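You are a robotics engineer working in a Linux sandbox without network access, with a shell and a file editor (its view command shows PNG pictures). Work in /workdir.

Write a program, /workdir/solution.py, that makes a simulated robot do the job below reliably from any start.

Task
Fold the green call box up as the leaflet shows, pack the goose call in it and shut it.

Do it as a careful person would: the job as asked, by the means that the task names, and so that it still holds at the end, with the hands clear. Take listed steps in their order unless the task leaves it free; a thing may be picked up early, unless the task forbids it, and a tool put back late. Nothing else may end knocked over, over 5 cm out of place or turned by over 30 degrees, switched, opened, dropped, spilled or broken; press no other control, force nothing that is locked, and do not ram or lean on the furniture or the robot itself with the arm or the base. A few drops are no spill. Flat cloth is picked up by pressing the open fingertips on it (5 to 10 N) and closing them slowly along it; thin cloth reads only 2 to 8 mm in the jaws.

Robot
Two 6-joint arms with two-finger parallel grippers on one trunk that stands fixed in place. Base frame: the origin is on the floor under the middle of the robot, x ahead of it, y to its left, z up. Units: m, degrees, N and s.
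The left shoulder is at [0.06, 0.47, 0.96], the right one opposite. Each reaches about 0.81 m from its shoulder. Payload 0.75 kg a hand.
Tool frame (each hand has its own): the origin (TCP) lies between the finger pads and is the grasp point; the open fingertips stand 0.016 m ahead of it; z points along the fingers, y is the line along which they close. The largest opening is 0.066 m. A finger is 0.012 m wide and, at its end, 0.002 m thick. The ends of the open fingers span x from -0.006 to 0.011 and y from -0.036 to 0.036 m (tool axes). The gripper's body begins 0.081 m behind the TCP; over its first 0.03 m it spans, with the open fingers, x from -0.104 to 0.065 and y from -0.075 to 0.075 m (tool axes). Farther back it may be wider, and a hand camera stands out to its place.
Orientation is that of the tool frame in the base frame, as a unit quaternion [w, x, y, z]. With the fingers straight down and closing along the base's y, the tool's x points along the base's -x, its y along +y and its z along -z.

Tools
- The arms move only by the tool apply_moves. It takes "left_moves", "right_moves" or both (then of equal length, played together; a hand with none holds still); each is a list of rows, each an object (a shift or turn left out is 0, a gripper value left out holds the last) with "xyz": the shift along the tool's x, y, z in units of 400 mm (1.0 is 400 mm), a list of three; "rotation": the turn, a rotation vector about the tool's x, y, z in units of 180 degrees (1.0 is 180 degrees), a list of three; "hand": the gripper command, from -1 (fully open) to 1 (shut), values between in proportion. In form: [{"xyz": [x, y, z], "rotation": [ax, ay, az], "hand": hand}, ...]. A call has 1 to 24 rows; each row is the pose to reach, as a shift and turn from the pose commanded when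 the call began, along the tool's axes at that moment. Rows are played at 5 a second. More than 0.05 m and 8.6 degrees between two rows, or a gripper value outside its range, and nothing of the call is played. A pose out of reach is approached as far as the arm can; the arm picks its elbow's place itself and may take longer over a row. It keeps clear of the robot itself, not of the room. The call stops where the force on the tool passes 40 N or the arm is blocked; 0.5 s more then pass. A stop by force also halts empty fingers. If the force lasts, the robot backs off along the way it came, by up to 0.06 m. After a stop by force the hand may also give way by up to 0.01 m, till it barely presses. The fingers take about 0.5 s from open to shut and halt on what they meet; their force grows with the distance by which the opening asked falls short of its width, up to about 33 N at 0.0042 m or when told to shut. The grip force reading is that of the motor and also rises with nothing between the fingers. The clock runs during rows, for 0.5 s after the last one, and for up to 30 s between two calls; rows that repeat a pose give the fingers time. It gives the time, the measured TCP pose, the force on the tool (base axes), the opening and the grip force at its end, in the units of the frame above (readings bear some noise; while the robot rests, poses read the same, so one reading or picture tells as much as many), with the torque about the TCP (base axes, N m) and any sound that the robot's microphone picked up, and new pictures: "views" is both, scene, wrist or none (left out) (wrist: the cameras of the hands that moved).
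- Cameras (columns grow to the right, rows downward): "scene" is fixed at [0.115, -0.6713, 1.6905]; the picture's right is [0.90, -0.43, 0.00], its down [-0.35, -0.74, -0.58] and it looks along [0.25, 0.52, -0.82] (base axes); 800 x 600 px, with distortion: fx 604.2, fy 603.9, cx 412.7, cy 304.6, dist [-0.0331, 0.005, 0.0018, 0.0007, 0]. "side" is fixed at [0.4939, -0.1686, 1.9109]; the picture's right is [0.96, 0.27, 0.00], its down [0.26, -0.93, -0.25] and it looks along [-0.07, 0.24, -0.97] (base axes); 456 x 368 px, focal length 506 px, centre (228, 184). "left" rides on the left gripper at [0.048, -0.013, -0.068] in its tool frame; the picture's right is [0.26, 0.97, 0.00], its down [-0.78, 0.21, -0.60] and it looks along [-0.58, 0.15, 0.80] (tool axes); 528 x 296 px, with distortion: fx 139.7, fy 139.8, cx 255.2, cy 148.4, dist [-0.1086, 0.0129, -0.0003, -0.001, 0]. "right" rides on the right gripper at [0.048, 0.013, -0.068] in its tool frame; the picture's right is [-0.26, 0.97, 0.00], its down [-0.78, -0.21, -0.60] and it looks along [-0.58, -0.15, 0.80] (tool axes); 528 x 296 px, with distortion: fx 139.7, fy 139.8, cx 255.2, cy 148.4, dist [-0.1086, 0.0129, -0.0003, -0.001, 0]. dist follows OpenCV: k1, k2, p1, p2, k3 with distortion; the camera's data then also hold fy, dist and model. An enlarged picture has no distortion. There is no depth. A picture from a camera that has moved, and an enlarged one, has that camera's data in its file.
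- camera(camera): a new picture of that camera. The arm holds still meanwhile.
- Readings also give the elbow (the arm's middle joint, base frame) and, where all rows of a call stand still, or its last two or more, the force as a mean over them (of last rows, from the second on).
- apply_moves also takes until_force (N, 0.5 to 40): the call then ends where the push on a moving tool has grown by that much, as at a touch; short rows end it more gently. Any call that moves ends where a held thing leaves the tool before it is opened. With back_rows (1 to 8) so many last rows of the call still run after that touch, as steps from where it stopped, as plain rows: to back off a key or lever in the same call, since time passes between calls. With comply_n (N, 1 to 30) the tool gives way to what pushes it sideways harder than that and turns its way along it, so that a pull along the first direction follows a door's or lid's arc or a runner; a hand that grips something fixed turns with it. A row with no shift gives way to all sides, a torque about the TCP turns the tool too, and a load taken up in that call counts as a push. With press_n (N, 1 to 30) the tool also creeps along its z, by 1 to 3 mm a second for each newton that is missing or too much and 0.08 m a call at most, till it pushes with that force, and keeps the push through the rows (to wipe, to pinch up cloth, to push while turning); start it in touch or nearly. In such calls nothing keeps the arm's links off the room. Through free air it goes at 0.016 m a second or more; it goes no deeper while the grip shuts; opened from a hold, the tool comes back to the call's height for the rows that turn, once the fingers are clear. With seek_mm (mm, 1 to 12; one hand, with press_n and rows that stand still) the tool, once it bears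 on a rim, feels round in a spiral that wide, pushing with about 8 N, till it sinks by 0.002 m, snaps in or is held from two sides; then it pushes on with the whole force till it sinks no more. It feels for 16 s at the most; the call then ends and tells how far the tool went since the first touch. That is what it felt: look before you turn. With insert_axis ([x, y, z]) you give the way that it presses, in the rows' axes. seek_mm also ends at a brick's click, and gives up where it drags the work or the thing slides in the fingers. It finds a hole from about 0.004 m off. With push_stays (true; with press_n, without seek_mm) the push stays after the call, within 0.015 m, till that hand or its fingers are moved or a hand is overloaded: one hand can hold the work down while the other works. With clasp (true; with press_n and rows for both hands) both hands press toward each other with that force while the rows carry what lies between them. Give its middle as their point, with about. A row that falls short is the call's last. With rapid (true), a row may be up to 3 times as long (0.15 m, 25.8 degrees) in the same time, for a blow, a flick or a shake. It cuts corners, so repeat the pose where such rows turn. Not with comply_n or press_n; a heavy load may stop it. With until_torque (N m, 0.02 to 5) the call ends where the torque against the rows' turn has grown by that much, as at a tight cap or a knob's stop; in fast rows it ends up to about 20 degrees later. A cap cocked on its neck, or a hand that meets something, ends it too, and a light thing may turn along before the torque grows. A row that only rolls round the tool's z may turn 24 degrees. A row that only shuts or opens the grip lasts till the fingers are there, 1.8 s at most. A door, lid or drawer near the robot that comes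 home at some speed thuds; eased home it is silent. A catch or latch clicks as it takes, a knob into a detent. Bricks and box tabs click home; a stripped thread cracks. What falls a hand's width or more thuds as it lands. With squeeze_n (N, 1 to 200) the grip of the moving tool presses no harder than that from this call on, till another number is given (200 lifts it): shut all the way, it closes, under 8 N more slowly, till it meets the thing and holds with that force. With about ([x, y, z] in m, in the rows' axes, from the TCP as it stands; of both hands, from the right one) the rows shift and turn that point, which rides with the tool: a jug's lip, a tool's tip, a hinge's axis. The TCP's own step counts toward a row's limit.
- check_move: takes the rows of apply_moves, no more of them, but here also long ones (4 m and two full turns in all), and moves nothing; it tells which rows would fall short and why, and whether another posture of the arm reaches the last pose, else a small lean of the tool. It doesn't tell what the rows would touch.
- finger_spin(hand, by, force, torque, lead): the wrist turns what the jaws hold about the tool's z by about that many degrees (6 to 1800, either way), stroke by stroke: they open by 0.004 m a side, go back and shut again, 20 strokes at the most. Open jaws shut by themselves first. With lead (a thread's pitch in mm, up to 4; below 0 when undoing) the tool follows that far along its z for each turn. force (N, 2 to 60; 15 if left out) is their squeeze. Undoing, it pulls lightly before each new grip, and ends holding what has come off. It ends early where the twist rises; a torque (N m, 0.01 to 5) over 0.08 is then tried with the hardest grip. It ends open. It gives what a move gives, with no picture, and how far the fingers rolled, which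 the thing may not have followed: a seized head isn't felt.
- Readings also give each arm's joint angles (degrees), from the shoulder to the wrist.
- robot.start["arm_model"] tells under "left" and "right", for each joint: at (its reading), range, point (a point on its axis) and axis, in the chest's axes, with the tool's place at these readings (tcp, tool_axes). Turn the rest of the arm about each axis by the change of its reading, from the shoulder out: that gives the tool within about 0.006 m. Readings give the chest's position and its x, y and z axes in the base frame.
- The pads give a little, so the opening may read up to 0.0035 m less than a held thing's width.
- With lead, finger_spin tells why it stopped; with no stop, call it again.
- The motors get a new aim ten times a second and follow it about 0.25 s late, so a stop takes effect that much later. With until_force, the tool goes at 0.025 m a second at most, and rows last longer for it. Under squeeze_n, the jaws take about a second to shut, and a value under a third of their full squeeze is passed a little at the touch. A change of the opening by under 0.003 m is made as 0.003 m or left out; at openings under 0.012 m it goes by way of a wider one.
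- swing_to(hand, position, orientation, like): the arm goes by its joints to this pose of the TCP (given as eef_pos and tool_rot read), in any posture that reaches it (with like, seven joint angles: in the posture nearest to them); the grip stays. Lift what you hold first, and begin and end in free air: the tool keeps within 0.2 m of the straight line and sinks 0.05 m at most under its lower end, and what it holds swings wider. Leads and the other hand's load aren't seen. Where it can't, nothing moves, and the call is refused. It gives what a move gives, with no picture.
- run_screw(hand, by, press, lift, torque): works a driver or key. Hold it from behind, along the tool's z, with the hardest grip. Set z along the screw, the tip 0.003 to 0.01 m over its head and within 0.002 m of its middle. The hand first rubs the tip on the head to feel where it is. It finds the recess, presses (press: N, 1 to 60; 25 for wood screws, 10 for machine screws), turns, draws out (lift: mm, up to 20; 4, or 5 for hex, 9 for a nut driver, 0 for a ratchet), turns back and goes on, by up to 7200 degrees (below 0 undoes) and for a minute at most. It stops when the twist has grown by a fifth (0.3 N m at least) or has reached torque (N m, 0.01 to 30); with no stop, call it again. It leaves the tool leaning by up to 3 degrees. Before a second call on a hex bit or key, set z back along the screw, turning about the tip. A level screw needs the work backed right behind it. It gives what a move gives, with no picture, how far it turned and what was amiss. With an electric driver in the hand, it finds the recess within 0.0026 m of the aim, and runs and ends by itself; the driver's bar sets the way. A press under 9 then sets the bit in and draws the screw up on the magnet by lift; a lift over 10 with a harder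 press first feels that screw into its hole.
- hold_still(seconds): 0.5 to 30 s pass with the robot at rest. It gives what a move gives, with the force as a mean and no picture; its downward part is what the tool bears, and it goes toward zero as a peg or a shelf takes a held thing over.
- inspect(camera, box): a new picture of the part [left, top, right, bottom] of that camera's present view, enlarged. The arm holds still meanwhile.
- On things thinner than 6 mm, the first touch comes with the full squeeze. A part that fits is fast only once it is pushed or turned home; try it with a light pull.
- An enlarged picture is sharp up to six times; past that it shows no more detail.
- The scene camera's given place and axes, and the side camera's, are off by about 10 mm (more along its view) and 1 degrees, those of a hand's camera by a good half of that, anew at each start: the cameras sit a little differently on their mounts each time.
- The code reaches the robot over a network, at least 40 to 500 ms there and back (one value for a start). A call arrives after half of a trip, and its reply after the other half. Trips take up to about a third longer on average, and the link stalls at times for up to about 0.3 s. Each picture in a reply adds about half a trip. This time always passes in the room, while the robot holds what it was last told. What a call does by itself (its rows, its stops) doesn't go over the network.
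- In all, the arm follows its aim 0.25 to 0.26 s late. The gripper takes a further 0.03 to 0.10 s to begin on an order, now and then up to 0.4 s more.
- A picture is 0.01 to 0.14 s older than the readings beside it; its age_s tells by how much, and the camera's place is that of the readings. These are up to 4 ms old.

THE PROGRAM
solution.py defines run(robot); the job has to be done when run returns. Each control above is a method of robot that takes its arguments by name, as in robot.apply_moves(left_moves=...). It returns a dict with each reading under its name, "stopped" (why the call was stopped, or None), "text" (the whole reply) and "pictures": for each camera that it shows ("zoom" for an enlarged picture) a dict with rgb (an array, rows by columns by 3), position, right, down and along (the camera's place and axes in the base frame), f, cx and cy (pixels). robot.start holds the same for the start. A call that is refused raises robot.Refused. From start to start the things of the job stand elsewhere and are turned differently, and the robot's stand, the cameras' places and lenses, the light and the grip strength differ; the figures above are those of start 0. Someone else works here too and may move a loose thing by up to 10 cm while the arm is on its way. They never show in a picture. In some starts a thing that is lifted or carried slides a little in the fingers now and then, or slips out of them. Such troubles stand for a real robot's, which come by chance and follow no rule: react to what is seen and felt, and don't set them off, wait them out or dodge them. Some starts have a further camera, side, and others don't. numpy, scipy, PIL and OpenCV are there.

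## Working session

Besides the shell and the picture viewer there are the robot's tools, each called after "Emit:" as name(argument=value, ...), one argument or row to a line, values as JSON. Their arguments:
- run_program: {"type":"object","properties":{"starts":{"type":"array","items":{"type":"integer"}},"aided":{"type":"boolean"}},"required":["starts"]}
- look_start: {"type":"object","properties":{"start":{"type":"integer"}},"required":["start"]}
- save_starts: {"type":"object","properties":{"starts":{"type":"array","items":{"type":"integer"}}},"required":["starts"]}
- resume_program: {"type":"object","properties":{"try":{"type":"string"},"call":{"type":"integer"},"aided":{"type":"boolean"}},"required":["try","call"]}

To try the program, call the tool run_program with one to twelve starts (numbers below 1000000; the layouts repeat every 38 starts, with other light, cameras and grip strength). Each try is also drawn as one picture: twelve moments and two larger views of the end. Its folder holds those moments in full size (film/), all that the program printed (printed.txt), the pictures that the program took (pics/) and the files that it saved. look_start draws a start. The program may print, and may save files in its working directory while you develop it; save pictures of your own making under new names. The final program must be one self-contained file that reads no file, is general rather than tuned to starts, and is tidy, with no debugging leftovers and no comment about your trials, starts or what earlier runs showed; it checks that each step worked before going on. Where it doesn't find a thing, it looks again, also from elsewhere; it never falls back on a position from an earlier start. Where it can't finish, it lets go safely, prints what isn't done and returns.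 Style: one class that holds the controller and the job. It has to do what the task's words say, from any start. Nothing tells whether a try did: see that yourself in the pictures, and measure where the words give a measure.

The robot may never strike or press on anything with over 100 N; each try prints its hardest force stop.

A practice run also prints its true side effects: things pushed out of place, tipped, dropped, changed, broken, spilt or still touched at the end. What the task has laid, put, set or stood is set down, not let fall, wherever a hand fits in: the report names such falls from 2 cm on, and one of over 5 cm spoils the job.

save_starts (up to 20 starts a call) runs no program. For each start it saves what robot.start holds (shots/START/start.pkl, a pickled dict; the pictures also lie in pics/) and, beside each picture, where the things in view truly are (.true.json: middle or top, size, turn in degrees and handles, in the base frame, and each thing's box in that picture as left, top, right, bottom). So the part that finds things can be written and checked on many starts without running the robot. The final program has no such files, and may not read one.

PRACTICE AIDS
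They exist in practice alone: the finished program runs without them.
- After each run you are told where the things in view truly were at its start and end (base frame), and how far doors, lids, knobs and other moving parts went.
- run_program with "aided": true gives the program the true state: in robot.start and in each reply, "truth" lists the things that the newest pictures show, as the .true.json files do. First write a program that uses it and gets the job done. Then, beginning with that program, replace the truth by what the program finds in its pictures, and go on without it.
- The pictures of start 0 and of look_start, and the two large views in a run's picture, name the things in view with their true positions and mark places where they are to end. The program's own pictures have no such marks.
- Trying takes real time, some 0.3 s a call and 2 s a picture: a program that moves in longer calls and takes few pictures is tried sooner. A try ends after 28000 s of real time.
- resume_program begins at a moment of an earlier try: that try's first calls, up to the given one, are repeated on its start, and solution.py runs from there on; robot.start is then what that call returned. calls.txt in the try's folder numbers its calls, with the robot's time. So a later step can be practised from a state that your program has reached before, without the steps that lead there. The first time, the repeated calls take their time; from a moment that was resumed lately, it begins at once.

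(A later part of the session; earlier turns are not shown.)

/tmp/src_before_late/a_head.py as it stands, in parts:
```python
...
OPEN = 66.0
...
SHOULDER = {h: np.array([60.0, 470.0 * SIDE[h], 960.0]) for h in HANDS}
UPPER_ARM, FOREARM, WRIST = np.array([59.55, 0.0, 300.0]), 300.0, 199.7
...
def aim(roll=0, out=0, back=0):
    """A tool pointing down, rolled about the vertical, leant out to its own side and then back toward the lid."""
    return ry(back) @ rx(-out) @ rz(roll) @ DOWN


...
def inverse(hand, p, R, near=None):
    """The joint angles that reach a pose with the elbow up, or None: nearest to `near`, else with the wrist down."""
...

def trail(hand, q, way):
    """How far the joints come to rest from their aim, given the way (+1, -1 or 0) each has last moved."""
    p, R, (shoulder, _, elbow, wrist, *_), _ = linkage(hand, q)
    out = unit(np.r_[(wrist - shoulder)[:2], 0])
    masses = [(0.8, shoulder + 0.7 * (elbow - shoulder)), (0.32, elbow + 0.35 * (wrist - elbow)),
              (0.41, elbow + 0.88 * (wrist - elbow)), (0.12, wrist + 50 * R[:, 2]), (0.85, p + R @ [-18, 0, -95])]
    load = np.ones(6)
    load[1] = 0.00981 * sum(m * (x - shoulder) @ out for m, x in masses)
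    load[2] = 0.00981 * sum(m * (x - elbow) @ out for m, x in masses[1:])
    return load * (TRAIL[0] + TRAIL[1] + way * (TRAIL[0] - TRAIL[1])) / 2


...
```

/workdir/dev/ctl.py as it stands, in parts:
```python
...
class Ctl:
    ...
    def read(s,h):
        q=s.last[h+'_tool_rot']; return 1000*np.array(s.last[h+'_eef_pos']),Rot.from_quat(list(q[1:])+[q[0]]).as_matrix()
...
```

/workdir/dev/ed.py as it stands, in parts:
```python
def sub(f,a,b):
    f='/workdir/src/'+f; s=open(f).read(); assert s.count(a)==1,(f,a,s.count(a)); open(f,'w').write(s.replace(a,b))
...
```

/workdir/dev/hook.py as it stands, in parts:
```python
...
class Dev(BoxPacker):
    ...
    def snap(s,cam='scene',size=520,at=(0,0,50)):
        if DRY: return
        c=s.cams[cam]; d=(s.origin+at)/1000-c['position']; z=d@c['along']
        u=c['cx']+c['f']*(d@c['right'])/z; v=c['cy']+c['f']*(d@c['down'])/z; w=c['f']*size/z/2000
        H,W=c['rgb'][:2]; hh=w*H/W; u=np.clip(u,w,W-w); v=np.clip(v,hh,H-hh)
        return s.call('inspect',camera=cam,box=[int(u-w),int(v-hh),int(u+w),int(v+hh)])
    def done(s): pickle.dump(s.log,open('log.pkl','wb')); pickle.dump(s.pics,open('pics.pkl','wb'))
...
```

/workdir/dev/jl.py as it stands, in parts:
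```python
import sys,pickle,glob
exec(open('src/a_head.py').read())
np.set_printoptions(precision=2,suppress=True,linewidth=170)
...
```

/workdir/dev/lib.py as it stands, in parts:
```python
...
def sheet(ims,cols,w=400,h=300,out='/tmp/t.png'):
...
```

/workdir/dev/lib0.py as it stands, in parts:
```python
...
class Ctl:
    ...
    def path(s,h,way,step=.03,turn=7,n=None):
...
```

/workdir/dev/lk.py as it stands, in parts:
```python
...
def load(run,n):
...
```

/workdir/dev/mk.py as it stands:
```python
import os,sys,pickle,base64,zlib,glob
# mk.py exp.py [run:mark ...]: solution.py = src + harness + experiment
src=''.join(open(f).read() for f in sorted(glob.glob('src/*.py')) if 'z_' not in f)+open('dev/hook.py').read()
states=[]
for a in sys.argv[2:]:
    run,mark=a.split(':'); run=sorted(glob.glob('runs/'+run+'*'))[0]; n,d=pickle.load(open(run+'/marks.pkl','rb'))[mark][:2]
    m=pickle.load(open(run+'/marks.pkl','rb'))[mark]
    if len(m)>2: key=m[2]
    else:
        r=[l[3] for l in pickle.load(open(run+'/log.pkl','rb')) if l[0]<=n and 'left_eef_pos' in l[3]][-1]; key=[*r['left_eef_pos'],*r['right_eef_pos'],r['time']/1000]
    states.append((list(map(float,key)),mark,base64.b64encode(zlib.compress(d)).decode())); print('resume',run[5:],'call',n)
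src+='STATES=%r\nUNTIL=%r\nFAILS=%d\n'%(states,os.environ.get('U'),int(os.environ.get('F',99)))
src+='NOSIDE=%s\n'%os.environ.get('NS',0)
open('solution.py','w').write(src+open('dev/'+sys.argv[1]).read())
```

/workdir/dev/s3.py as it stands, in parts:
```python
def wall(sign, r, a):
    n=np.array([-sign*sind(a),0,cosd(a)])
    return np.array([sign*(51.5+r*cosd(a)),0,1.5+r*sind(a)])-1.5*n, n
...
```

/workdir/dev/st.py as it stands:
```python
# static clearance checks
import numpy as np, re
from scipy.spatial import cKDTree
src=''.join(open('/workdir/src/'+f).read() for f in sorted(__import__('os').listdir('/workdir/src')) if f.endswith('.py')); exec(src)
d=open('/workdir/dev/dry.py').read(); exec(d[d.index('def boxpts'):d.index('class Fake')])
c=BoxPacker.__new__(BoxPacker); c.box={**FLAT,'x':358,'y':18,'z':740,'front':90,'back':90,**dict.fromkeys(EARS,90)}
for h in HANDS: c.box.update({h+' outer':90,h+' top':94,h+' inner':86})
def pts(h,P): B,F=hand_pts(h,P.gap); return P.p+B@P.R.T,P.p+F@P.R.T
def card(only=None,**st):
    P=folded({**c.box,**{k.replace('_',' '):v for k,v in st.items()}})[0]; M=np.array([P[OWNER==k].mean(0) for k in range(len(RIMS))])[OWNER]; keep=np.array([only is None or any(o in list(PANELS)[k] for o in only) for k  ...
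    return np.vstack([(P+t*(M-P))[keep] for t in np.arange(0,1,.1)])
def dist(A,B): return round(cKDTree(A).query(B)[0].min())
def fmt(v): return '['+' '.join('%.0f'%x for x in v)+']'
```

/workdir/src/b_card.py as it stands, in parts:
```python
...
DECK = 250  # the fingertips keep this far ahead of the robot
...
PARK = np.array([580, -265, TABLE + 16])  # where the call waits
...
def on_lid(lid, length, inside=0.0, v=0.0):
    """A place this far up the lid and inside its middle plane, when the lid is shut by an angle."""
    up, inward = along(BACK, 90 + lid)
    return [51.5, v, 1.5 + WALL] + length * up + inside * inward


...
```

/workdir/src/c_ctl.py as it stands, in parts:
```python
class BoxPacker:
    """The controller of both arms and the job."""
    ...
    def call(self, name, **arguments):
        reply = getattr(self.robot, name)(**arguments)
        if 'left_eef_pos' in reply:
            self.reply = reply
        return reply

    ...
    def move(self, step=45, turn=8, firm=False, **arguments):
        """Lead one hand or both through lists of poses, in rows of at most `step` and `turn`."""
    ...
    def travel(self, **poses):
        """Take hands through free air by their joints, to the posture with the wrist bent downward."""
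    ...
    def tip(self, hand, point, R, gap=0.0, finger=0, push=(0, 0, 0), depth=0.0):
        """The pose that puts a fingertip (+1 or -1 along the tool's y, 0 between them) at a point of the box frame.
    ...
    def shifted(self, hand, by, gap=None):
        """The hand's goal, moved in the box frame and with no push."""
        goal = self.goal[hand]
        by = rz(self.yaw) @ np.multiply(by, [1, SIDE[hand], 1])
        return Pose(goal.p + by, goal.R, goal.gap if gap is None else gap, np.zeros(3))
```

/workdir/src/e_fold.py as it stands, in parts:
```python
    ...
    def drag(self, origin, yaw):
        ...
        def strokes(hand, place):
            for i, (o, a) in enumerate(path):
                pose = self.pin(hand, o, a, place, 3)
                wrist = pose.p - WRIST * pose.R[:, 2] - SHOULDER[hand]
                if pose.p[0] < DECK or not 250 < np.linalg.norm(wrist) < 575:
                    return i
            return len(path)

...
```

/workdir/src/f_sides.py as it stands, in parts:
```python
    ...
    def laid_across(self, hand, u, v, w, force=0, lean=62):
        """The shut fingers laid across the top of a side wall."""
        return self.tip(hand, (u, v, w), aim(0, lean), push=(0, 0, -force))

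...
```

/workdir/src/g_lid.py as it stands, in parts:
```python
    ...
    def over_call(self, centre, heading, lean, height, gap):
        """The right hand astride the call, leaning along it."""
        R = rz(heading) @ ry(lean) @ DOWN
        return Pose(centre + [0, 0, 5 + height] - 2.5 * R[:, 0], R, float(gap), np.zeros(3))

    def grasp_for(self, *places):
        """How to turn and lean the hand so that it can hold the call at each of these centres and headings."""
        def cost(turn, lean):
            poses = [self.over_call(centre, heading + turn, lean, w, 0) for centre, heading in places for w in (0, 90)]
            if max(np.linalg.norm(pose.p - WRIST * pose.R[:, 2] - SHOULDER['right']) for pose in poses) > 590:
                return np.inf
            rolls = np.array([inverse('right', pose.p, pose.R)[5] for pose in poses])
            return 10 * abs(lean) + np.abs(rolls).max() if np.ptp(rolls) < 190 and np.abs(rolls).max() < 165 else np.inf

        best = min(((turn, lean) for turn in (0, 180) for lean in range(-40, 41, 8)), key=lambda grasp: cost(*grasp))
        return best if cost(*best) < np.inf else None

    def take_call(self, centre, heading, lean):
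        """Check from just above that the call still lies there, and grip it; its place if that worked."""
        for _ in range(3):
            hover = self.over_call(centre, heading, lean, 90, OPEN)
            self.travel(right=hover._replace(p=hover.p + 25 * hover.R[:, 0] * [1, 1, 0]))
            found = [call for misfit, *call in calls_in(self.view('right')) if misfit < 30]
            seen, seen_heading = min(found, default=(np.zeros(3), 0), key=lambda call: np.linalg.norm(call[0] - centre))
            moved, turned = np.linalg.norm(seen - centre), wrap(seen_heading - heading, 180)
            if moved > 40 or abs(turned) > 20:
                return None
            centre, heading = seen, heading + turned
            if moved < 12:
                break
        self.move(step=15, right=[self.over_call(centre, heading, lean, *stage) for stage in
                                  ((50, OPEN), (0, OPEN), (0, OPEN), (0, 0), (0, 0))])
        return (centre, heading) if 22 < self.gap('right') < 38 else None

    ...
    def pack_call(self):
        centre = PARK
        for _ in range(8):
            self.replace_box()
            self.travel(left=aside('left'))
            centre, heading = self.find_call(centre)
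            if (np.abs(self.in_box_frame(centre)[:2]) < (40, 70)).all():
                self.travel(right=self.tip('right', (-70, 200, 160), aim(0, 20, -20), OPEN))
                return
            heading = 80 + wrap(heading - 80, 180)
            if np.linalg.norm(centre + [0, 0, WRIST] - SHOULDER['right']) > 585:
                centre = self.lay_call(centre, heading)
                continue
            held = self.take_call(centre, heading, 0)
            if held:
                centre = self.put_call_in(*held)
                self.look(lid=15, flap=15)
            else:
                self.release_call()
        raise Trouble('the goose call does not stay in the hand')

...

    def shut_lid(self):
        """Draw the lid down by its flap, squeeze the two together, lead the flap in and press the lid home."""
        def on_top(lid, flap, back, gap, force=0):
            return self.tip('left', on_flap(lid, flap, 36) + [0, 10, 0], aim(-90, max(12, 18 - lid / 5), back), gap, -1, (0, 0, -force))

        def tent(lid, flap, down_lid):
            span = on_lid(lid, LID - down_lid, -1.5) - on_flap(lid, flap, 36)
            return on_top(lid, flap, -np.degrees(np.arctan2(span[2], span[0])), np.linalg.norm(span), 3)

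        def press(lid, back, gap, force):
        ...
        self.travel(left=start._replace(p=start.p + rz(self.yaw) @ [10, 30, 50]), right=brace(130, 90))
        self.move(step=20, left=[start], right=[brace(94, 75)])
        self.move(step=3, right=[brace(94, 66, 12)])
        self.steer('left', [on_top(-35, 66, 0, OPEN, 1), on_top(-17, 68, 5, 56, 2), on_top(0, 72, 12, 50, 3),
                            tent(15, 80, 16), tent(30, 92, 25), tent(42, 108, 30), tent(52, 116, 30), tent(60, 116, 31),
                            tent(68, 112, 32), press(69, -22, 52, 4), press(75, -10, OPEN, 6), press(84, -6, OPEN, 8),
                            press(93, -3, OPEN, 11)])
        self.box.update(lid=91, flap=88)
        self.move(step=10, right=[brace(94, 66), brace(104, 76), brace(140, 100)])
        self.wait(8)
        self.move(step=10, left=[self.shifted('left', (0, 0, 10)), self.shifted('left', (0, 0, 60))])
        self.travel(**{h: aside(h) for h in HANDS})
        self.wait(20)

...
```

```bash
cd /workdir && cat dev/ed.py && python3 - <<'E'
exec(open('dev/ed.py').read())
sub('src/g_lid.py','''    def grasp_for(self, *places):
        """How to turn and lean the hand so that it can hold the call at each of these centres and headings."""
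        def cost(turn, lean):
            poses = [self.over_call(centre, heading + turn, lean, w, 0) for centre, heading in places for w in (0, 90)]
            if max(np.linalg.norm(pose.p - WRIST * pose.R[:, 2] - SHOULDER['right']) for pose in poses) > 590:
                return np.inf
            rolls = np.array([inverse('right', pose.p, pose.R)[5] for pose in poses])
''','''    def hover(self, centre, heading, lean):
        """The right hand above the call, where its camera sees all of it."""
        pose = self.over_call(centre, heading, lean, 90, OPEN)
        return pose._replace(p=pose.p + 25 * pose.R[:, 0] * [1, 1, 0])

    def in_reach(self, *grasp):
        poses = self.hover(*grasp), self.over_call(*grasp, 0, 0), self.over_call(*grasp, 90, 0)
        return all(stretch('right', pose) < 590 for pose in poses)

    def grasp_for(self, *places):
        """How to turn and lean the hand so that it can hold the call at each of these centres and headings."""
        def cost(turn, lean):
            grasps = [(centre, heading + turn, lean) for centre, heading in places]
            if not all(self.in_reach(*grasp) for grasp in grasps):
                return np.inf
            rolls = np.array([inverse('right', *self.over_call(*grasp, 0, 0)[:2])[5] for grasp in grasps])
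''')
sub('src/g_lid.py','''            hover = self.over_call(centre, heading, lean, 90, OPEN)
            self.travel(right=hover._replace(p=hover.p + 25 * hover.R[:, 0] * [1, 1, 0]))
''','''            self.travel(right=self.hover(centre, heading, lean))
''')
sub('src/g_lid.py','''            if np.linalg.norm(centre + [0, 0, WRIST] - SHOULDER['right']) > 585:''','''            if not self.in_reach(centre, heading, 0):''')
sub('src/a_head.py','''def trail(hand, q, way):''','''def stretch(hand, pose):
    """How far the wrist is from the shoulder."""
    return np.linalg.norm(pose.p - WRIST * pose.R[:, 2] - SHOULDER[hand])


def trail(hand, q, way):''')
sub('src/e_fold.py','''                wrist = pose.p - WRIST * pose.R[:, 2] - SHOULDER[hand]
                if pose.p[0] < DECK or not 250 < np.linalg.norm(wrist) < 575:''','''                if pose.p[0] < DECK or not 250 < stretch(hand, pose) < 575:''')
sub('dev/mk.py','''    run,mark=a.split(':'); run''','''    at=None
    if '@' in a: a,at=a.split('@'); at=int(at)
    run,mark=a.split(':'); run''')
sub('dev/mk.py','''    states.append(''','''    if at:
        l=[l for l in pickle.load(open(run+'/log.pkl','rb')) if l[0]==at][0]; D=pickle.loads(d); D.update(command=l[4],goal=l[5],box=l[6]['box'],n=at); d=pickle.dumps(D); n=at; r=l[3]; key=[*r['left_eef_pos'],*r['right_eef_pos'],r['time']/1000]
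    states.append(''')
E
cat > /tmp/pk.py <<'E'
exec(open('/workdir/dev/lib.py').read())
c=BoxPacker.__new__(BoxPacker)
for h in (60,70,80,90,100,110):
  print(h,[round(stretch('right',c.hover(PARK+[d,0,0],h,0))) for d in (-10,0,10)],[c.in_reach(PARK+[d,0,0],h,0) for d in (-10,0,5,10,20)])
E
python3 /tmp/pk.py
cat > dev/x_brace.py <<'E'
def run(robot):
    global FMIN; FMIN=10
    c=Dev(robot)
    def brace(v, w, force=0, lean=73): return c.laid_across('right', 10, v, w, force, lean)
    try:
        c.call('camera',camera='right')
        c.call('inspect',camera='right',box=[180,120,340,240])
        c.snap('scene',120,(10,-94,64)); c.snap('side',120,(10,-94,64))
        for v,w in ((94,66),(96,67),(98,68),(100,70),(104,74),(108,78)):
            c.move(step=10,right=[brace(v,w)])
        c.call('camera',camera='right')
        c.call('inspect',camera='right',box=[180,120,340,240])
        c.snap('scene',120,(10,-94,64)); c.snap('side',120,(10,-94,64))
    finally: c.done()
E
python3 dev/mk.py x_brace.py 080_start90:packed@325
```

```text
def sub(f,a,b):
    f='/workdir/src/'+f; s=open(f).read(); assert s.count(a)==1,(f,a,s.count(a)); open(f,'w').write(s.replace(a,b))
def cut(f,a,b,new):
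    f='/workdir/src/'+f; s=open(f).read(); i=s.index(a); j=s.index(b,i) if b else len(s); open(f,'w').write(s[:i]+new+s[j:])Traceback (most recent call last):
  File "<stdin>", line 2, in <module>
  File "<string>", line 2, in sub
FileNotFoundError: [Errno 2] No such file or directory: '/workdir/src/src/g_lid.py'
Traceback (most recent call last):
  File "/tmp/pk.py", line 4, in <module>
    print(h,[round(stretch('right',c.hover(PARK+[d,0,0],h,0))) for d in (-10,0,10)],[c.in_reach(PARK+[d,0,0],h,0) for d in (-10,0,5,10,20)])
                   ^^^^^^^
NameError: name 'stretch' is not defined
Traceback (most recent call last):
  File "/workdir/dev/mk.py", line 6, in <module>
    run,mark=a.split(':'); run=sorted(glob.glob('runs/'+run+'*'))[0]; n,d=pickle.load(open(run+'/marks.pkl','rb'))[mark][:2]
                                                                          ~~~~~~~~~~~~~~~~~~~~~~~~~~~~~~~~~~~~~~~~^^^^^^
KeyError: 'packed@325'
```

```bash
cd /workdir && cat > dev/ed.py <<'E'
import os
def _f(f): return f if os.path.exists(f) else '/workdir/src/'+f
def sub(f,a,b):
    f=_f(f); s=open(f).read(); assert s.count(a)==1,(f,a,s.count(a)); open(f,'w').write(s.replace(a,b))
def cut(f,a,b,new):
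    f=_f(f); s=open(f).read(); i=s.index(a); j=s.index(b,i) if b else len(s); open(f,'w').write(s[:i]+new+s[j:])
E
python3 - <<'E'
exec(open('dev/ed.py').read())
sub('src/g_lid.py','''    def grasp_for(self, *places):
        """How to turn and lean the hand so that it can hold the call at each of these centres and headings."""
        def cost(turn, lean):
            poses = [self.over_call(centre, heading + turn, lean, w, 0) for centre, heading in places for w in (0, 90)]
            if max(np.linalg.norm(pose.p - WRIST * pose.R[:, 2] - SHOULDER['right']) for pose in poses) > 590:
                return np.inf
            rolls = np.array([inverse('right', pose.p, pose.R)[5] for pose in poses])
''','''    def hover(self, centre, heading, lean):
        """The right hand above the call, where its camera sees all of it."""
        pose = self.over_call(centre, heading, lean, 90, OPEN)
        return pose._replace(p=pose.p + 25 * pose.R[:, 0] * [1, 1, 0])

    def in_reach(self, *grasp):
        poses = self.hover(*grasp), self.over_call(*grasp, 0, 0), self.over_call(*grasp, 90, 0)
        return all(stretch('right', pose) < 590 for pose in poses)

    def grasp_for(self, *places):
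        """How to turn and lean the hand so that it can hold the call at each of these centres and headings."""
        def cost(turn, lean):
            grasps = [(centre, heading + turn, lean) for centre, heading in places]
            if not all(self.in_reach(*grasp) for grasp in grasps):
                return np.inf
            rolls = np.array([inverse('right', *self.over_call(*grasp, 0, 0)[:2])[5] for grasp in grasps])
''')
sub('src/g_lid.py','''            hover = self.over_call(centre, heading, lean, 90, OPEN)
            self.travel(right=hover._replace(p=hover.p + 25 * hover.R[:, 0] * [1, 1, 0]))
''','''            self.travel(right=self.hover(centre, heading, lean))
''')
sub('src/g_lid.py','''            if np.linalg.norm(centre + [0, 0, WRIST] - SHOULDER['right']) > 585:''','''            if not self.in_reach(centre, heading, 0):''')
sub('src/a_head.py','''def trail(hand, q, way):''','''def stretch(hand, pose):
    """How far the wrist is from the shoulder."""
    return np.linalg.norm(pose.p - WRIST * pose.R[:, 2] - SHOULDER[hand])


def trail(hand, q, way):''')
sub('src/e_fold.py','''                wrist = pose.p - WRIST * pose.R[:, 2] - SHOULDER[hand]
                if pose.p[0] < DECK or not 250 < np.linalg.norm(wrist) < 575:''','''                if pose.p[0] < DECK or not 250 < stretch(hand, pose) < 575:''')
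sub('dev/mk.py','''    run,mark=a.split(':'); run''','''    at=None
    if '@' in a: a,at=a.split('@'); at=int(at)
    run,mark=a.split(':'); run''')
sub('dev/mk.py','''    states.append(''','''    if at:
        l=[l for l in pickle.load(open(run+'/log.pkl','rb')) if l[0]==at][0]; D=pickle.loads(d); D.update(command=l[4],goal=l[5],box=l[6]['box'],n=at); d=pickle.dumps(D); n=at; r=l[3]; key=[*r['left_eef_pos'],*r['right_eef_pos'],r['time']/1000]
    states.append(''')
E
python3 /tmp/pk.py; python3 dev/mk.py x_brace.py 080_start90:packed@325; grep -n "^32[3-7]" runs/080_start90/calls.txt
```

```text
60 [540, 549, 558] [True, True, True, True, True]
70 [543, 552, 561] [True, True, True, True, True]
80 [546, 555, 564] [True, True, True, True, True]
90 [549, 559, 568] [True, True, True, True, True]
100 [553, 562, 572] [True, True, True, True, True]
110 [557, 566, 575] [True, True, True, True, True]
resume 080_start90 call 325
323:323 690.0 s apply_moves
324:324 690.9 s apply_moves
325:325 692.0 s apply_moves
326:326 694.2 s apply_moves
327:327 702.9 s hold_still
```

Emit:
resume_program(
  try="080_start90",
  call=325,
  aided=true,
)

```text
start 90: the program ran to its end; ended at 699 s after 14 calls; force stops 0; side effects: call box lid is still touched; call box right roll is still touched; picture: runs/081_start90/film.png
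truly, at the start (base frame, m): green call box middle [0.331, 0.033, 0.741], turned -73.0 degrees; goose call middle [0.357, -0.281, 0.756], turned -60.0 degrees; green call box inside top [0.335, 0.034, 0.743], turned -73.0 degrees; green call box right inner wall middle [0.39, -0.154, 0.741], turned to -0.0 degrees (shut 90.0, open 0.0); green call box right wall top middle [0.38, -0.122, 0.741], turned to -0.0 degrees (shut 90.0, open 0.0); green call box right outer wall middle [0.37, -0.09, 0.741], turned to -0.0 degrees (shut 90.0, open 0.0); green call box right front ear middle [0.289, -0.103, 0.741], turned to -0.0 degrees (shut 90.0, open 0.0); green call box right back ear middle [0.443, -0.055, 0.741], turned to 0.0 degrees (shut 90.0, open 0.0); green call box left outer wall middle [0.292, 0.156, 0.741], turned to -0.0 degrees (shut 90.0, open 0.0); green call box left front ear middle [0.219, 0.121, 0.741], turned to -0.0 degrees (shut 90.0, open 0.0); green call box left wall top middle [0.282, 0.189, 0.741], turned to -0.0 degrees (shut 90.0, open 0.0); green call box front wall middle [0.253, 0.009, 0.741], turned to 0.0 degrees (shut 90.0, open 0.0); green call box left back ear middle [0.373, 0.169, 0.741], turned to 0.0 degrees (shut 90.0, open 0.0); green call box left inner wall middle [0.272, 0.22, 0.741], turned to -0.0 degrees (shut 90.0, open 0.0); green call box right lid wing middle [0.519, -0.022, 0.741], turned to 0.0 degrees (shut 90.0, open 0.0); green call box back wall middle [0.409, 0.058, 0.741], turned to -0.0 degrees (shut 90.0, open 0.0)
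truly, at the end (base frame, m): green call box middle [0.356, 0.005, 0.742], turned -92.0 degrees; goose call middle [0.359, -0.002, 0.76], turned -91.0 degrees; green call box inside top [0.36, 0.005, 0.744], turned -92.0 degrees; green call box right wall top middle [0.353, -0.089, 0.804], turned to 87.1 degrees (shut 90.0, open 0.0); green call box right outer wall middle [0.353, -0.093, 0.774], turned to 89.5 degrees (shut 90.0, open 0.0); green call box right lid wing middle [0.355, -0.079, 0.779], turned to 96.0 degrees (shut 90.0, open 0.0); green call box right inner wall middle [0.353, -0.086, 0.775], turned to 92.2 degrees (shut 90.0, open 0.0); green call box right back ear middle [0.381, -0.09, 0.772], turned to 89.4 degrees (shut 90.0, open 0.0); green call box front wall middle [0.304, 0.007, 0.773], turned to 89.2 degrees (shut 90.0, open 0.0); green call box tuck flap middle [0.307, 0.007, 0.771], turned to 88.1 degrees (shut 90.0, open 0.0); green call box lid middle [0.356, 0.006, 0.801], turned to 91.5 degrees (shut 90.0, open 0.0); green call box right front ear middle [0.324, -0.089, 0.772], turned to 89.4 degrees (shut 90.0, open 0.0); green call box left front ear middle [0.33, 0.102, 0.771], turned to 89.5 degrees (shut 90.0, open 0.0); green call box left lid wing middle [0.36, 0.09, 0.778], turned to 95.9 degrees (shut 90.0, open 0.0); green call box left wall top middle [0.359, 0.101, 0.802], turned to 91.5 degrees (shut 90.0, open 0.0); green call box left inner wall middle [0.359, 0.097, 0.773], turned to 87.8 degrees (shut 90.0, open 0.0)
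truly, parts that move: green call box right inner wall turns from 90 (shut) to 0 (open) degrees: -0 at the start, -0.1 to 107.7 on the way, 92.2 at the end; green call box right wall top turns from 90 (shut) to 0 (open) degrees: -0 at the start, -0.1 to 98.7 on the way, 87.1 at the end; green call box right outer wall turns from 90 (shut) to 0 (open) degrees: -0 at the start, -0 to 90.6 on the way, 89.5 at the end; green call box right front ear turns from 90 (shut) to 0 (open) degrees: -0 at the start, -30.7 to 172 on the way, 89.4 at the end; green call box right back ear turns from 90 (shut) to 0 (open) degrees: 0 at the start, -26.9 to 163.4 on the way, 89.4 at the end; green call box left outer wall turns from 90 (shut) to 0 (open) degrees: -0 at the start, -0 to 90.8 on the way, 89.5 at the end; green call box left front ear turns from 90 (shut) to 0 (open) degrees: -0 at the start, -30.7 to 172 on the way, 89.5 at the end; green call box left wall top turns from 90 (shut) to 0 (open) degrees: -0 at the start, -0.1 to 94.1 on the way, 91.5 at the end
```

```bash
cd /workdir && cat runs/081_start90/out.txt | cut -c1-220; ls runs/081_start90/pics; python3 - <<'E'
exec(open('dev/lib.py').read())
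fs=sorted(glob.glob('runs/081_start90/pics/*zoom*.png'))
sheet([cv2.imread(f) for f in fs],3,520,400)
E
```

```text
#330 R[9 95 66] e[-1 1 0] g0.0 | F=89 Lfe=90 Li=88 Lw=96 Lt=92 Lid=92 Rbe=90 Rfe=90 Ri=91 Rw=96 Ro=90 Rt=88 T=88 box=(359,17,741,0) call=(363,9,759,-89)
#331 R[8 96 66] e[-2 -0 -1] g0.0 F[8 -6 -13] | Rbe=89 Rfe=89 Ri=92 box=(359,16,741,0) call=(363,8,759,-89)
#332 R[8 98 66] e[-2 -0 -2] g0.0 F[9 -7 -15] | Rt=87 box=(359,14,741,0) call=(363,7,759,-89)
#333 R[8 99 66] e[-2 -1 -4] g0.0 F[8 -8 -16] | box=(359,13,741,0) call=(363,6,759,-89)
#334 R[5 104 66] e[-5 -1 -8] g0.0 F[8 -7 -19] | box=(357,9,741,-1) call=(361,1,759,-90)
#335 R[2 106 67] e[-8 -2 -10] g0.0 F[8 -10 -24] | box=(356,6,742,-2) call=(359,-1,760,-91)
373_right.json
373_right.png
374_zoom.json
374_zoom.png
375_zoom.json
375_zoom.png
376_zoom.json
376_zoom.png
383_right.json
383_right.png
384_zoom.json
384_zoom.png
385_zoom.json
385_zoom.png
386_zoom.json
386_zoom.png
```

View /tmp/t.png

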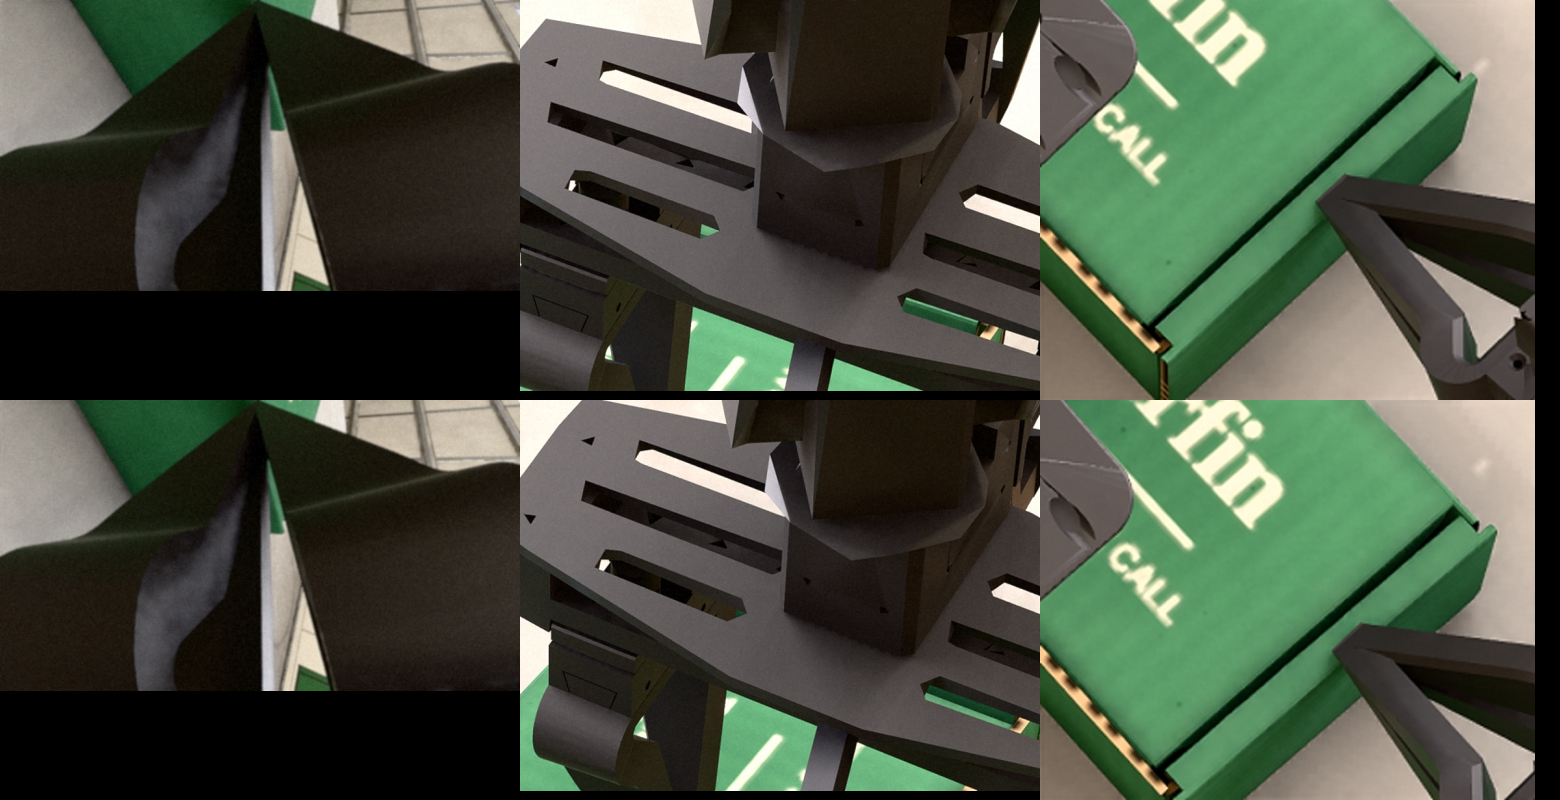

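```bash
cd /workdir && cat > dev/x_brace.py <<'E'
def run(robot):
    global FMIN; FMIN=10
    c=Dev(robot)
    def brace(v, w, force=0, lean=73,u=10): return c.laid_across('right', u, v, w, force, lean)
    try:
        c.move(step=10,right=[brace(94,66)])
        for lean in (66,58,50,42,34):
            c.move(step=10,right=[brace(94,67,0,lean)])
            c.move(step=10,right=[brace(96,73,0,lean)])
    finally: c.done()
E
python3 dev/mk.py x_brace.py 080_start90:packed@325
```

```text
resume 080_start90 call 325
```

Emit:
resume_program(
  try="080_start90",
  call=325,
  aided=true,
)

```text
start 90: the program ran to its end; ended at 702 s after 11 calls; force stops 0; side effects: call box lid is still touched; picture: runs/082_start90/film.png
truly, at the start (base frame, m): green call box middle [0.331, 0.033, 0.741], turned -73.0 degrees; goose call middle [0.357, -0.281, 0.756], turned -60.0 degrees; green call box inside top [0.335, 0.034, 0.743], turned -73.0 degrees; green call box right inner wall middle [0.39, -0.154, 0.741], turned to -0.0 degrees (shut 90.0, open 0.0); green call box right wall top middle [0.38, -0.122, 0.741], turned to -0.0 degrees (shut 90.0, open 0.0); green call box right outer wall middle [0.37, -0.09, 0.741], turned to -0.0 degrees (shut 90.0, open 0.0); green call box right front ear middle [0.289, -0.103, 0.741], turned to -0.0 degrees (shut 90.0, open 0.0); green call box right back ear middle [0.443, -0.055, 0.741], turned to 0.0 degrees (shut 90.0, open 0.0); green call box left outer wall middle [0.292, 0.156, 0.741], turned to -0.0 degrees (shut 90.0, open 0.0); green call box left front ear middle [0.219, 0.121, 0.741], turned to -0.0 degrees (shut 90.0, open 0.0); green call box left wall top middle [0.282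, 0.189, 0.741], turned to -0.0 degrees (shut 90.0, open 0.0); green call box front wall middle [0.253, 0.009, 0.741], turned to 0.0 degrees (shut 90.0, open 0.0); green call box left back ear middle [0.373, 0.169, 0.741], turned to 0.0 degrees (shut 90.0, open 0.0); green call box left inner wall middle [0.272, 0.22, 0.741], turned to -0.0 degrees (shut 90.0, open 0.0); green call box right lid wing middle [0.519, -0.022, 0.741], turned to 0.0 degrees (shut 90.0, open 0.0); green call box back wall middle [0.409, 0.058, 0.741], turned to -0.0 degrees (shut 90.0, open 0.0)
truly, at the end (base frame, m): green call box right wall top middle [0.36, -0.084, 0.802], turned to 93.7 degrees (shut 90.0, open 0.0); green call box front wall middle [0.308, 0.011, 0.772], turned to 89.2 degrees (shut 90.0, open 0.0); green call box tuck flap middle [0.311, 0.011, 0.771], turned to 88.1 degrees (shut 90.0, open 0.0); green call box right lid wing middle [0.361, -0.073, 0.778], turned to 96.0 degrees (shut 90.0, open 0.0); green call box right outer wall middle [0.36, -0.087, 0.772], turned to 89.6 degrees (shut 90.0, open 0.0); green call box right inner wall middle [0.36, -0.08, 0.772], turned to 85.6 degrees (shut 90.0, open 0.0); green call box lid middle [0.36, 0.011, 0.8], turned to 91.5 degrees (shut 90.0, open 0.0); green call box right front ear middle [0.33, -0.084, 0.771], turned to 90.0 degrees (shut 90.0, open 0.0); green call box left lid wing middle [0.361, 0.096, 0.778], turned to 95.9 degrees (shut 90.0, open 0.0); green call box left wall top middle [0.36, 0.107, 0.802], turned to 91.5 degrees (shut 90.0, open 0.0); green call box left inner wall middle [0.36, 0.103, 0.773], turned to 87.8 degrees (shut 90.0, open 0.0); green call box left outer wall middle [0.36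, 0.11, 0.772], turned to 89.6 degrees (shut 90.0, open 0.0); green call box back wall middle [0.411, 0.011, 0.772], turned to 91.2 degrees (shut 90.0, open 0.0); leaflet middle [0.776, -0.007, 0.873], turned -91.0 degrees
truly, parts that move: green call box right inner wall turns from 90 (shut) to 0 (open) degrees: -0 at the start, -0 to 91.9 on the way, 85.6 at the end; green call box right wall top turns from 90 (shut) to 0 (open) degrees: -0 at the start, -0 to 93.9 on the way, 93.7 at the end; green call box right outer wall turns from 90 (shut) to 0 (open) degrees: -0 at the start, -0 to 90.5 on the way, 89.6 at the end; green call box right front ear turns from 90 (shut) to 0 (open) degrees: -0 at the start, -0 to 90 on the way, 90 at the end; green call box right back ear turns from 90 (shut) to 0 (open) degrees: 0 at the start, 0 to 0 on the way, 0 at the end; green call box left outer wall turns from 90 (shut) to 0 (open) degrees: -0 at the start, -0 to 89.6 on the way, 89.6 at the end; green call box left front ear turns from 90 (shut) to 0 (open) degrees: -0 at the start, -0 to -0 on the way, -0 at the end; green call box left wall top turns from 90 (shut) to 0 (open) degrees: -0 at the start, -0 to 91.5 on the way, 91.5 at the end
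```

```bash
cd /workdir && cat runs/082_start90/out.txt | cut -c1-220
```

```text
#326 R[9 94 66] e[-1 0 -0] g0.0 | B=91 F=89 Li=88 Lw=96 Lo=90 Lt=92 Lid=92 Ri=91 Ro=90 Rt=88 T=88 box=(359,17,741,0)
#327 R[9 95 66] e[-1 1 -1] g0.0 F[7 -4 -11] | Ri=92 Rt=87
#328 R[8 98 66] e[-2 2 -7] g0.0 F[10 -8 -17] | box=(359,14,741,0)
#329 R[9 97 66] e[-1 3 -1] g0.0 | Rt=88 box=(360,14,741,0)
#330 R[8 99 66] e[-2 3 -7] g0.0 F[11 -9 -18] | Ri=91 box=(359,13,741,0)
#331 R[10 98 66] e[-0 4 -1] g0.0 F[-5 7 -6] | Ri=88 Rt=91 box=(360,13,741,0)
#332 R[8 100 66] e[-2 3 -7] g0.0 F[10 -9 -17] | box=(360,12,741,0)
#333 R[9 99 65] e[-1 5 -2] g0.0 | Ri=86 Rt=94
#334 R[9 100 66] e[-1 4 -7] g0.0 F[11 -10 -18] |
#335 R[9 93 68] e[-1 -1 1] g0.0 F[-7 7 4] | box=(360,11,741,0)
#336 R[9 97 72] e[-1 1 -1] g0.0 F[10 -9 -7] |
```

```bash
cd /workdir && python3 - <<'E'
exec(open('dev/ed.py').read())
sub('src/g_lid.py','''    def shut_lid(self):
''','''    def lift_brace(self):
        """Take the right hand off the side wall. Lying flat, a fingertip may catch in the card: so it rears up first."""
        on_wall_top = partial(self.laid_across, 'right', 10, 94)
        for lean in (30, 22, 15):
            self.move(step=10, right=[on_wall_top(66, lean=73 if lean == 30 else lean), on_wall_top(68, lean=lean)])
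            self.move(step=4, right=[on_wall_top(78, lean=lean)])
            if self.pose('right').p[2] > self.goal['right'].p[2] - 5:
                break
        self.move(right=[self.shifted('right', (0, 60, 40))])

    def shut_lid(self):
''')
sub('src/g_lid.py','''        self.move(step=10, right=[brace(94, 66), brace(104, 76), brace(140, 100)])
''','''        self.lift_brace()
''')
E
cat > dev/x_brace.py <<'E'
def run(robot):
    global FMIN; FMIN=10
    c=Dev(robot)
    try: c.lift_brace()
    finally: c.done()
E
cat > /tmp/cl.py <<'E'
exec(open('/workdir/dev/st.py').read())
L=c.tip('left', on_lid(93, 66, -1.5, 10), aim(-90, 12, -3), OPEN, 1)
for lean in (73,50,30,22,15):
    for w in (68,78):
        R=c.laid_across('right',10,94,w,lean=lean); print(lean,w,dist(np.vstack(pts('left',L)),np.vstack(pts('right',R))),inverse('right',R.p,R.R).round())
E
python3 /tmp/cl.py; python3 dev/mk.py x_brace.py 080_start90:packed@325 080_start97:packed@325
```

```text
73 68 89 [ 31.  41. 115. 112.  62. -67.]
73 78 87 [ 31.  40. 116. 112.  62. -66.]
50 68 47 [ 36.  31. 112.  88.  38. -38.]
50 78 47 [ 36.  29. 112.  86.  38. -36.]
30 68 25 [ 43.  29. 102.  41.  34.  11.]
30 78 25 [ 43.  28. 102.  40.  35.  13.]
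22 68 25 [45. 30. 97. 25. 39. 28.]
22 78 25 [45. 29. 97. 24. 41. 29.]
15 68 16 [47. 32. 92. 14. 46. 39.]
15 78 15 [47. 31. 91. 14. 47. 39.]
resume 080_start90 call 325
resume 080_start97 call 325
```

Emit:
resume_program(
  try="080_start90",
  call=325,
  aided=true,
)

```text
start 90: the program ran to its end; ended at 696 s after 3 calls; force stops 0; side effects: call box lid is still touched; picture: runs/083_start90/film.png
truly, at the start (base frame, m): green call box middle [0.331, 0.033, 0.741], turned -73.0 degrees; goose call middle [0.357, -0.281, 0.756], turned -60.0 degrees; green call box inside top [0.335, 0.034, 0.743], turned -73.0 degrees; green call box right inner wall middle [0.39, -0.154, 0.741], turned to -0.0 degrees (shut 90.0, open 0.0); green call box right wall top middle [0.38, -0.122, 0.741], turned to -0.0 degrees (shut 90.0, open 0.0); green call box right outer wall middle [0.37, -0.09, 0.741], turned to -0.0 degrees (shut 90.0, open 0.0); green call box right front ear middle [0.289, -0.103, 0.741], turned to -0.0 degrees (shut 90.0, open 0.0); green call box right back ear middle [0.443, -0.055, 0.741], turned to 0.0 degrees (shut 90.0, open 0.0); green call box left outer wall middle [0.292, 0.156, 0.741], turned to -0.0 degrees (shut 90.0, open 0.0); green call box left front ear middle [0.219, 0.121, 0.741], turned to -0.0 degrees (shut 90.0, open 0.0); green call box left wall top middle [0.282, 0.189, 0.741], turned to -0.0 degrees (shut 90.0, open 0.0); green call box front wall middle [0.253, 0.009, 0.741], turned to 0.0 degrees (shut 90.0, open 0.0); green call box left back ear middle [0.373, 0.169, 0.741], turned to 0.0 degrees (shut 90.0, open 0.0); green call box left inner wall middle [0.272, 0.22, 0.741],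 turned to -0.0 degrees (shut 90.0, open 0.0); green call box right lid wing middle [0.519, -0.022, 0.741], turned to 0.0 degrees (shut 90.0, open 0.0); green call box back wall middle [0.409, 0.058, 0.741], turned to -0.0 degrees (shut 90.0, open 0.0)
truly, at the end (base frame, m): green call box front wall middle [0.308, 0.016, 0.772], turned to 89.2 degrees (shut 90.0, open 0.0); green call box tuck flap middle [0.311, 0.016, 0.771], turned to 88.1 degrees (shut 90.0, open 0.0); green call box lid middle [0.36, 0.016, 0.8], turned to 91.5 degrees (shut 90.0, open 0.0); green call box right wall top middle [0.36, -0.079, 0.802], turned to 91.9 degrees (shut 90.0, open 0.0); green call box left lid wing middle [0.36, 0.101, 0.778], turned to 95.9 degrees (shut 90.0, open 0.0); green call box left wall top middle [0.359, 0.112, 0.802], turned to 91.5 degrees (shut 90.0, open 0.0); green call box left inner wall middle [0.359, 0.108, 0.773], turned to 87.8 degrees (shut 90.0, open 0.0); green call box left outer wall middle [0.359, 0.115, 0.772], turned to 89.6 degrees (shut 90.0, open 0.0); green call box back wall middle [0.41, 0.016, 0.772], turned to 91.2 degrees (shut 90.0, open 0.0); green call box right lid wing middle [0.361, -0.068, 0.778], turned to 96.0 degrees (shut 90.0, open 0.0); green call box right outer wall middle [0.36, -0.082, 0.772], turned to 89.6 degrees (shut 90.0, open 0.0); green call box right inner wall middle [0.36, -0.075, 0.773], turned to 87.4 degrees (shut 90.0, open 0.0); leaflet middle [0.776, -0.007, 0.873], turned -91.0 degrees
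truly, parts that move: green call box right inner wall turns from 90 (shut) to 0 (open) degrees: -0 at the start, -0 to 87.4 on the way, 87.4 at the end; green call box right wall top turns from 90 (shut) to 0 (open) degrees: -0 at the start, -0 to 93.3 on the way, 91.9 at the end; green call box right outer wall turns from 90 (shut) to 0 (open) degrees: -0 at the start, -0 to 90 on the way, 89.6 at the end; green call box right front ear turns from 90 (shut) to 0 (open) degrees: -0 at the start, -0 to -0 on the way, -0 at the end; green call box right back ear turns from 90 (shut) to 0 (open) degrees: 0 at the start, 0 to 0 on the way, 0 at the end; green call box left outer wall turns from 90 (shut) to 0 (open) degrees: -0 at the start, -0 to 89.6 on the way, 89.6 at the end; green call box left front ear turns from 90 (shut) to 0 (open) degrees: -0 at the start, -0 to -0 on the way, -0 at the end; green call box left wall top turns from 90 (shut) to 0 (open) degrees: -0 at the start, -0 to 91.5 on the way, 91.5 at the end
```

Emit:
resume_program(
  try="080_start97",
  call=325,
  aided=true,
)

```text
start 97: the program ran to its end; ended at 658 s after 3 calls; force stops 0; side effects: call box lid is still touched; picture: runs/084_start97/film.png
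truly, at the start (base frame, m): green call box middle [0.341, 0.03, 0.741], turned -77.0 degrees; goose call middle [0.399, -0.267, 0.756], turned -80.0 degrees; green call box inside top [0.345, 0.03, 0.743], turned -77.0 degrees; green call box right inner wall middle [0.387, -0.161, 0.741], turned to -0.0 degrees (shut 90.0, open 0.0); green call box right wall top middle [0.379, -0.129, 0.741], turned to -0.0 degrees (shut 90.0, open 0.0); green call box right outer wall middle [0.371, -0.096, 0.741], turned to -0.0 degrees (shut 90.0, open 0.0); green call box right front ear middle [0.29, -0.103, 0.741], turned to -0.0 degrees (shut 90.0, open 0.0); green call box right back ear middle [0.447, -0.066, 0.741], turned to 0.0 degrees (shut 90.0, open 0.0); green call box left outer wall middle [0.311, 0.155, 0.741], turned to -0.0 degrees (shut 90.0, open 0.0); green call box back wall middle [0.421, 0.049, 0.741], turned to -0.0 degrees (shut 90.0, open 0.0); green call box left back ear middle [0.392, 0.162, 0.741], turned to 0.0 degrees (shut 90.0, open 0.0); green call box left wall top middle [0.304, 0.188, 0.741], turned to -0.0 degrees (shut 90.0, open 0.0); green call box front wall middle [0.262, 0.011, 0.741], turned to 0.0 degrees (shut 90.0, open 0.0); green call box left front ear middle [0.236, 0.125, 0.741], turned to -0.0 degrees (shut 90.0, open 0.0); green call box left inner wall middle [0.296, 0.22, 0.741], turned to -0.0 degrees (shut 90.0, open 0.0); green call box lid middle [0.499, 0.067, 0.741], turned to -0.0 degrees (shut 90.0, open 0.0)
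truly, at the end (base frame, m): green call box middle [0.356, 0.016, 0.741], turned -91.0 degrees; goose call middle [0.36, 0.011, 0.759], turned -89.0 degrees; green call box inside top [0.36, 0.016, 0.743], turned -91.0 degrees; green call box front wall middle [0.304, 0.017, 0.772], turned to 89.2 degrees (shut 90.0, open 0.0); green call box tuck flap middle [0.307, 0.017, 0.771], turned to 88.1 degrees (shut 90.0, open 0.0); green call box lid middle [0.356, 0.016, 0.8], turned to 91.5 degrees (shut 90.0, open 0.0); green call box right wall top middle [0.355, -0.079, 0.802], turned to 90.5 degrees (shut 90.0, open 0.0); green call box left lid wing middle [0.358, 0.101, 0.778], turned to 95.7 degrees (shut 90.0, open 0.0); green call box left front ear middle [0.328, 0.112, 0.771], turned to 89.4 degrees (shut 90.0, open 0.0); green call box left wall top middle [0.357, 0.111, 0.802], turned to 92.0 degrees (shut 90.0, open 0.0); green call box left inner wall middle [0.357, 0.108, 0.773], turned to 87.3 degrees (shut 90.0, open 0.0); green call box left outer wall middle [0.357, 0.115, 0.772], turned to 89.6 degrees (shut 90.0, open 0.0); green call box back wall middle [0.407, 0.016, 0.772], turned to 91.2 degrees (shut 90.0, open 0.0); green call box right lid wing middle [0.357, -0.069, 0.778], turned to 95.9 degrees (shut 90.0, open 0.0); green call box right outer wall middle [0.355, -0.082, 0.772], turned to 89.6 degrees (shut 90.0, open 0.0); green call box right front ear middle [0.326, -0.078, 0.771], turned to 90.0 degrees (shut 90.0, open 0.0)
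truly, parts that move: green call box right inner wall turns from 90 (shut) to 0 (open) degrees: -0 at the start, -0.1 to 107.7 on the way, 88.8 at the end; green call box right wall top turns from 90 (shut) to 0 (open) degrees: -0 at the start, -0.1 to 98.8 on the way, 90.5 at the end; green call box right outer wall turns from 90 (shut) to 0 (open) degrees: -0 at the start, -0 to 90.6 on the way, 89.6 at the end; green call box right front ear turns from 90 (shut) to 0 (open) degrees: -0 at the start, -29 to 172 on the way, 90 at the end; green call box right back ear turns from 90 (shut) to 0 (open) degrees: 0 at the start, -34.9 to 164.1 on the way, 90 at the end; green call box left outer wall turns from 90 (shut) to 0 (open) degrees: -0 at the start, -0 to 90.8 on the way, 89.6 at the end; green call box back wall turns from 90 (shut) to 0 (open) degrees: -0 at the start, -0.3 to 149.8 on the way, 91.2 at the end; green call box left back ear turns from 90 (shut) to 0 (open) degrees: 0 at the start, -34.9 to 165.8 on the way, 89.5 at the end
```

```bash
cd /workdir; cat runs/083_start90/out.txt runs/084_start97/out.txt | cut -c1-220
```

```text
#326 R[9 92 69] e[-1 -2 1] g0.0 | B=91 F=89 Li=88 Lw=96 Lo=90 Lt=92 Lid=92 Ri=87 Ro=90 Rt=92 T=88 box=(359,17,741,0)
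#327 R[9 92 78] e[-1 -2 0] g0.0 | box=(359,16,741,0)
#328 R[10 155 117] e[0 1 -1] g0.0 F[9 -7 -6] |
#326 R[10 92 69] e[-0 -2 1] g0.0 | F=89 Lfe=89 Li=87 Lw=96 Lt=92 Lid=92 Rbe=90 Rfe=90 Ri=89 Rw=96 Ro=90 Rt=90 T=88 box=(356,16,741,-1) call=(360,11,759,-89)
#327 R[10 92 79] e[0 -2 1] g0.0 |
#328 R[11 152 118] e[1 -2 0] g0.0 F[8 -6 -5] | B=91 Lo=90
```

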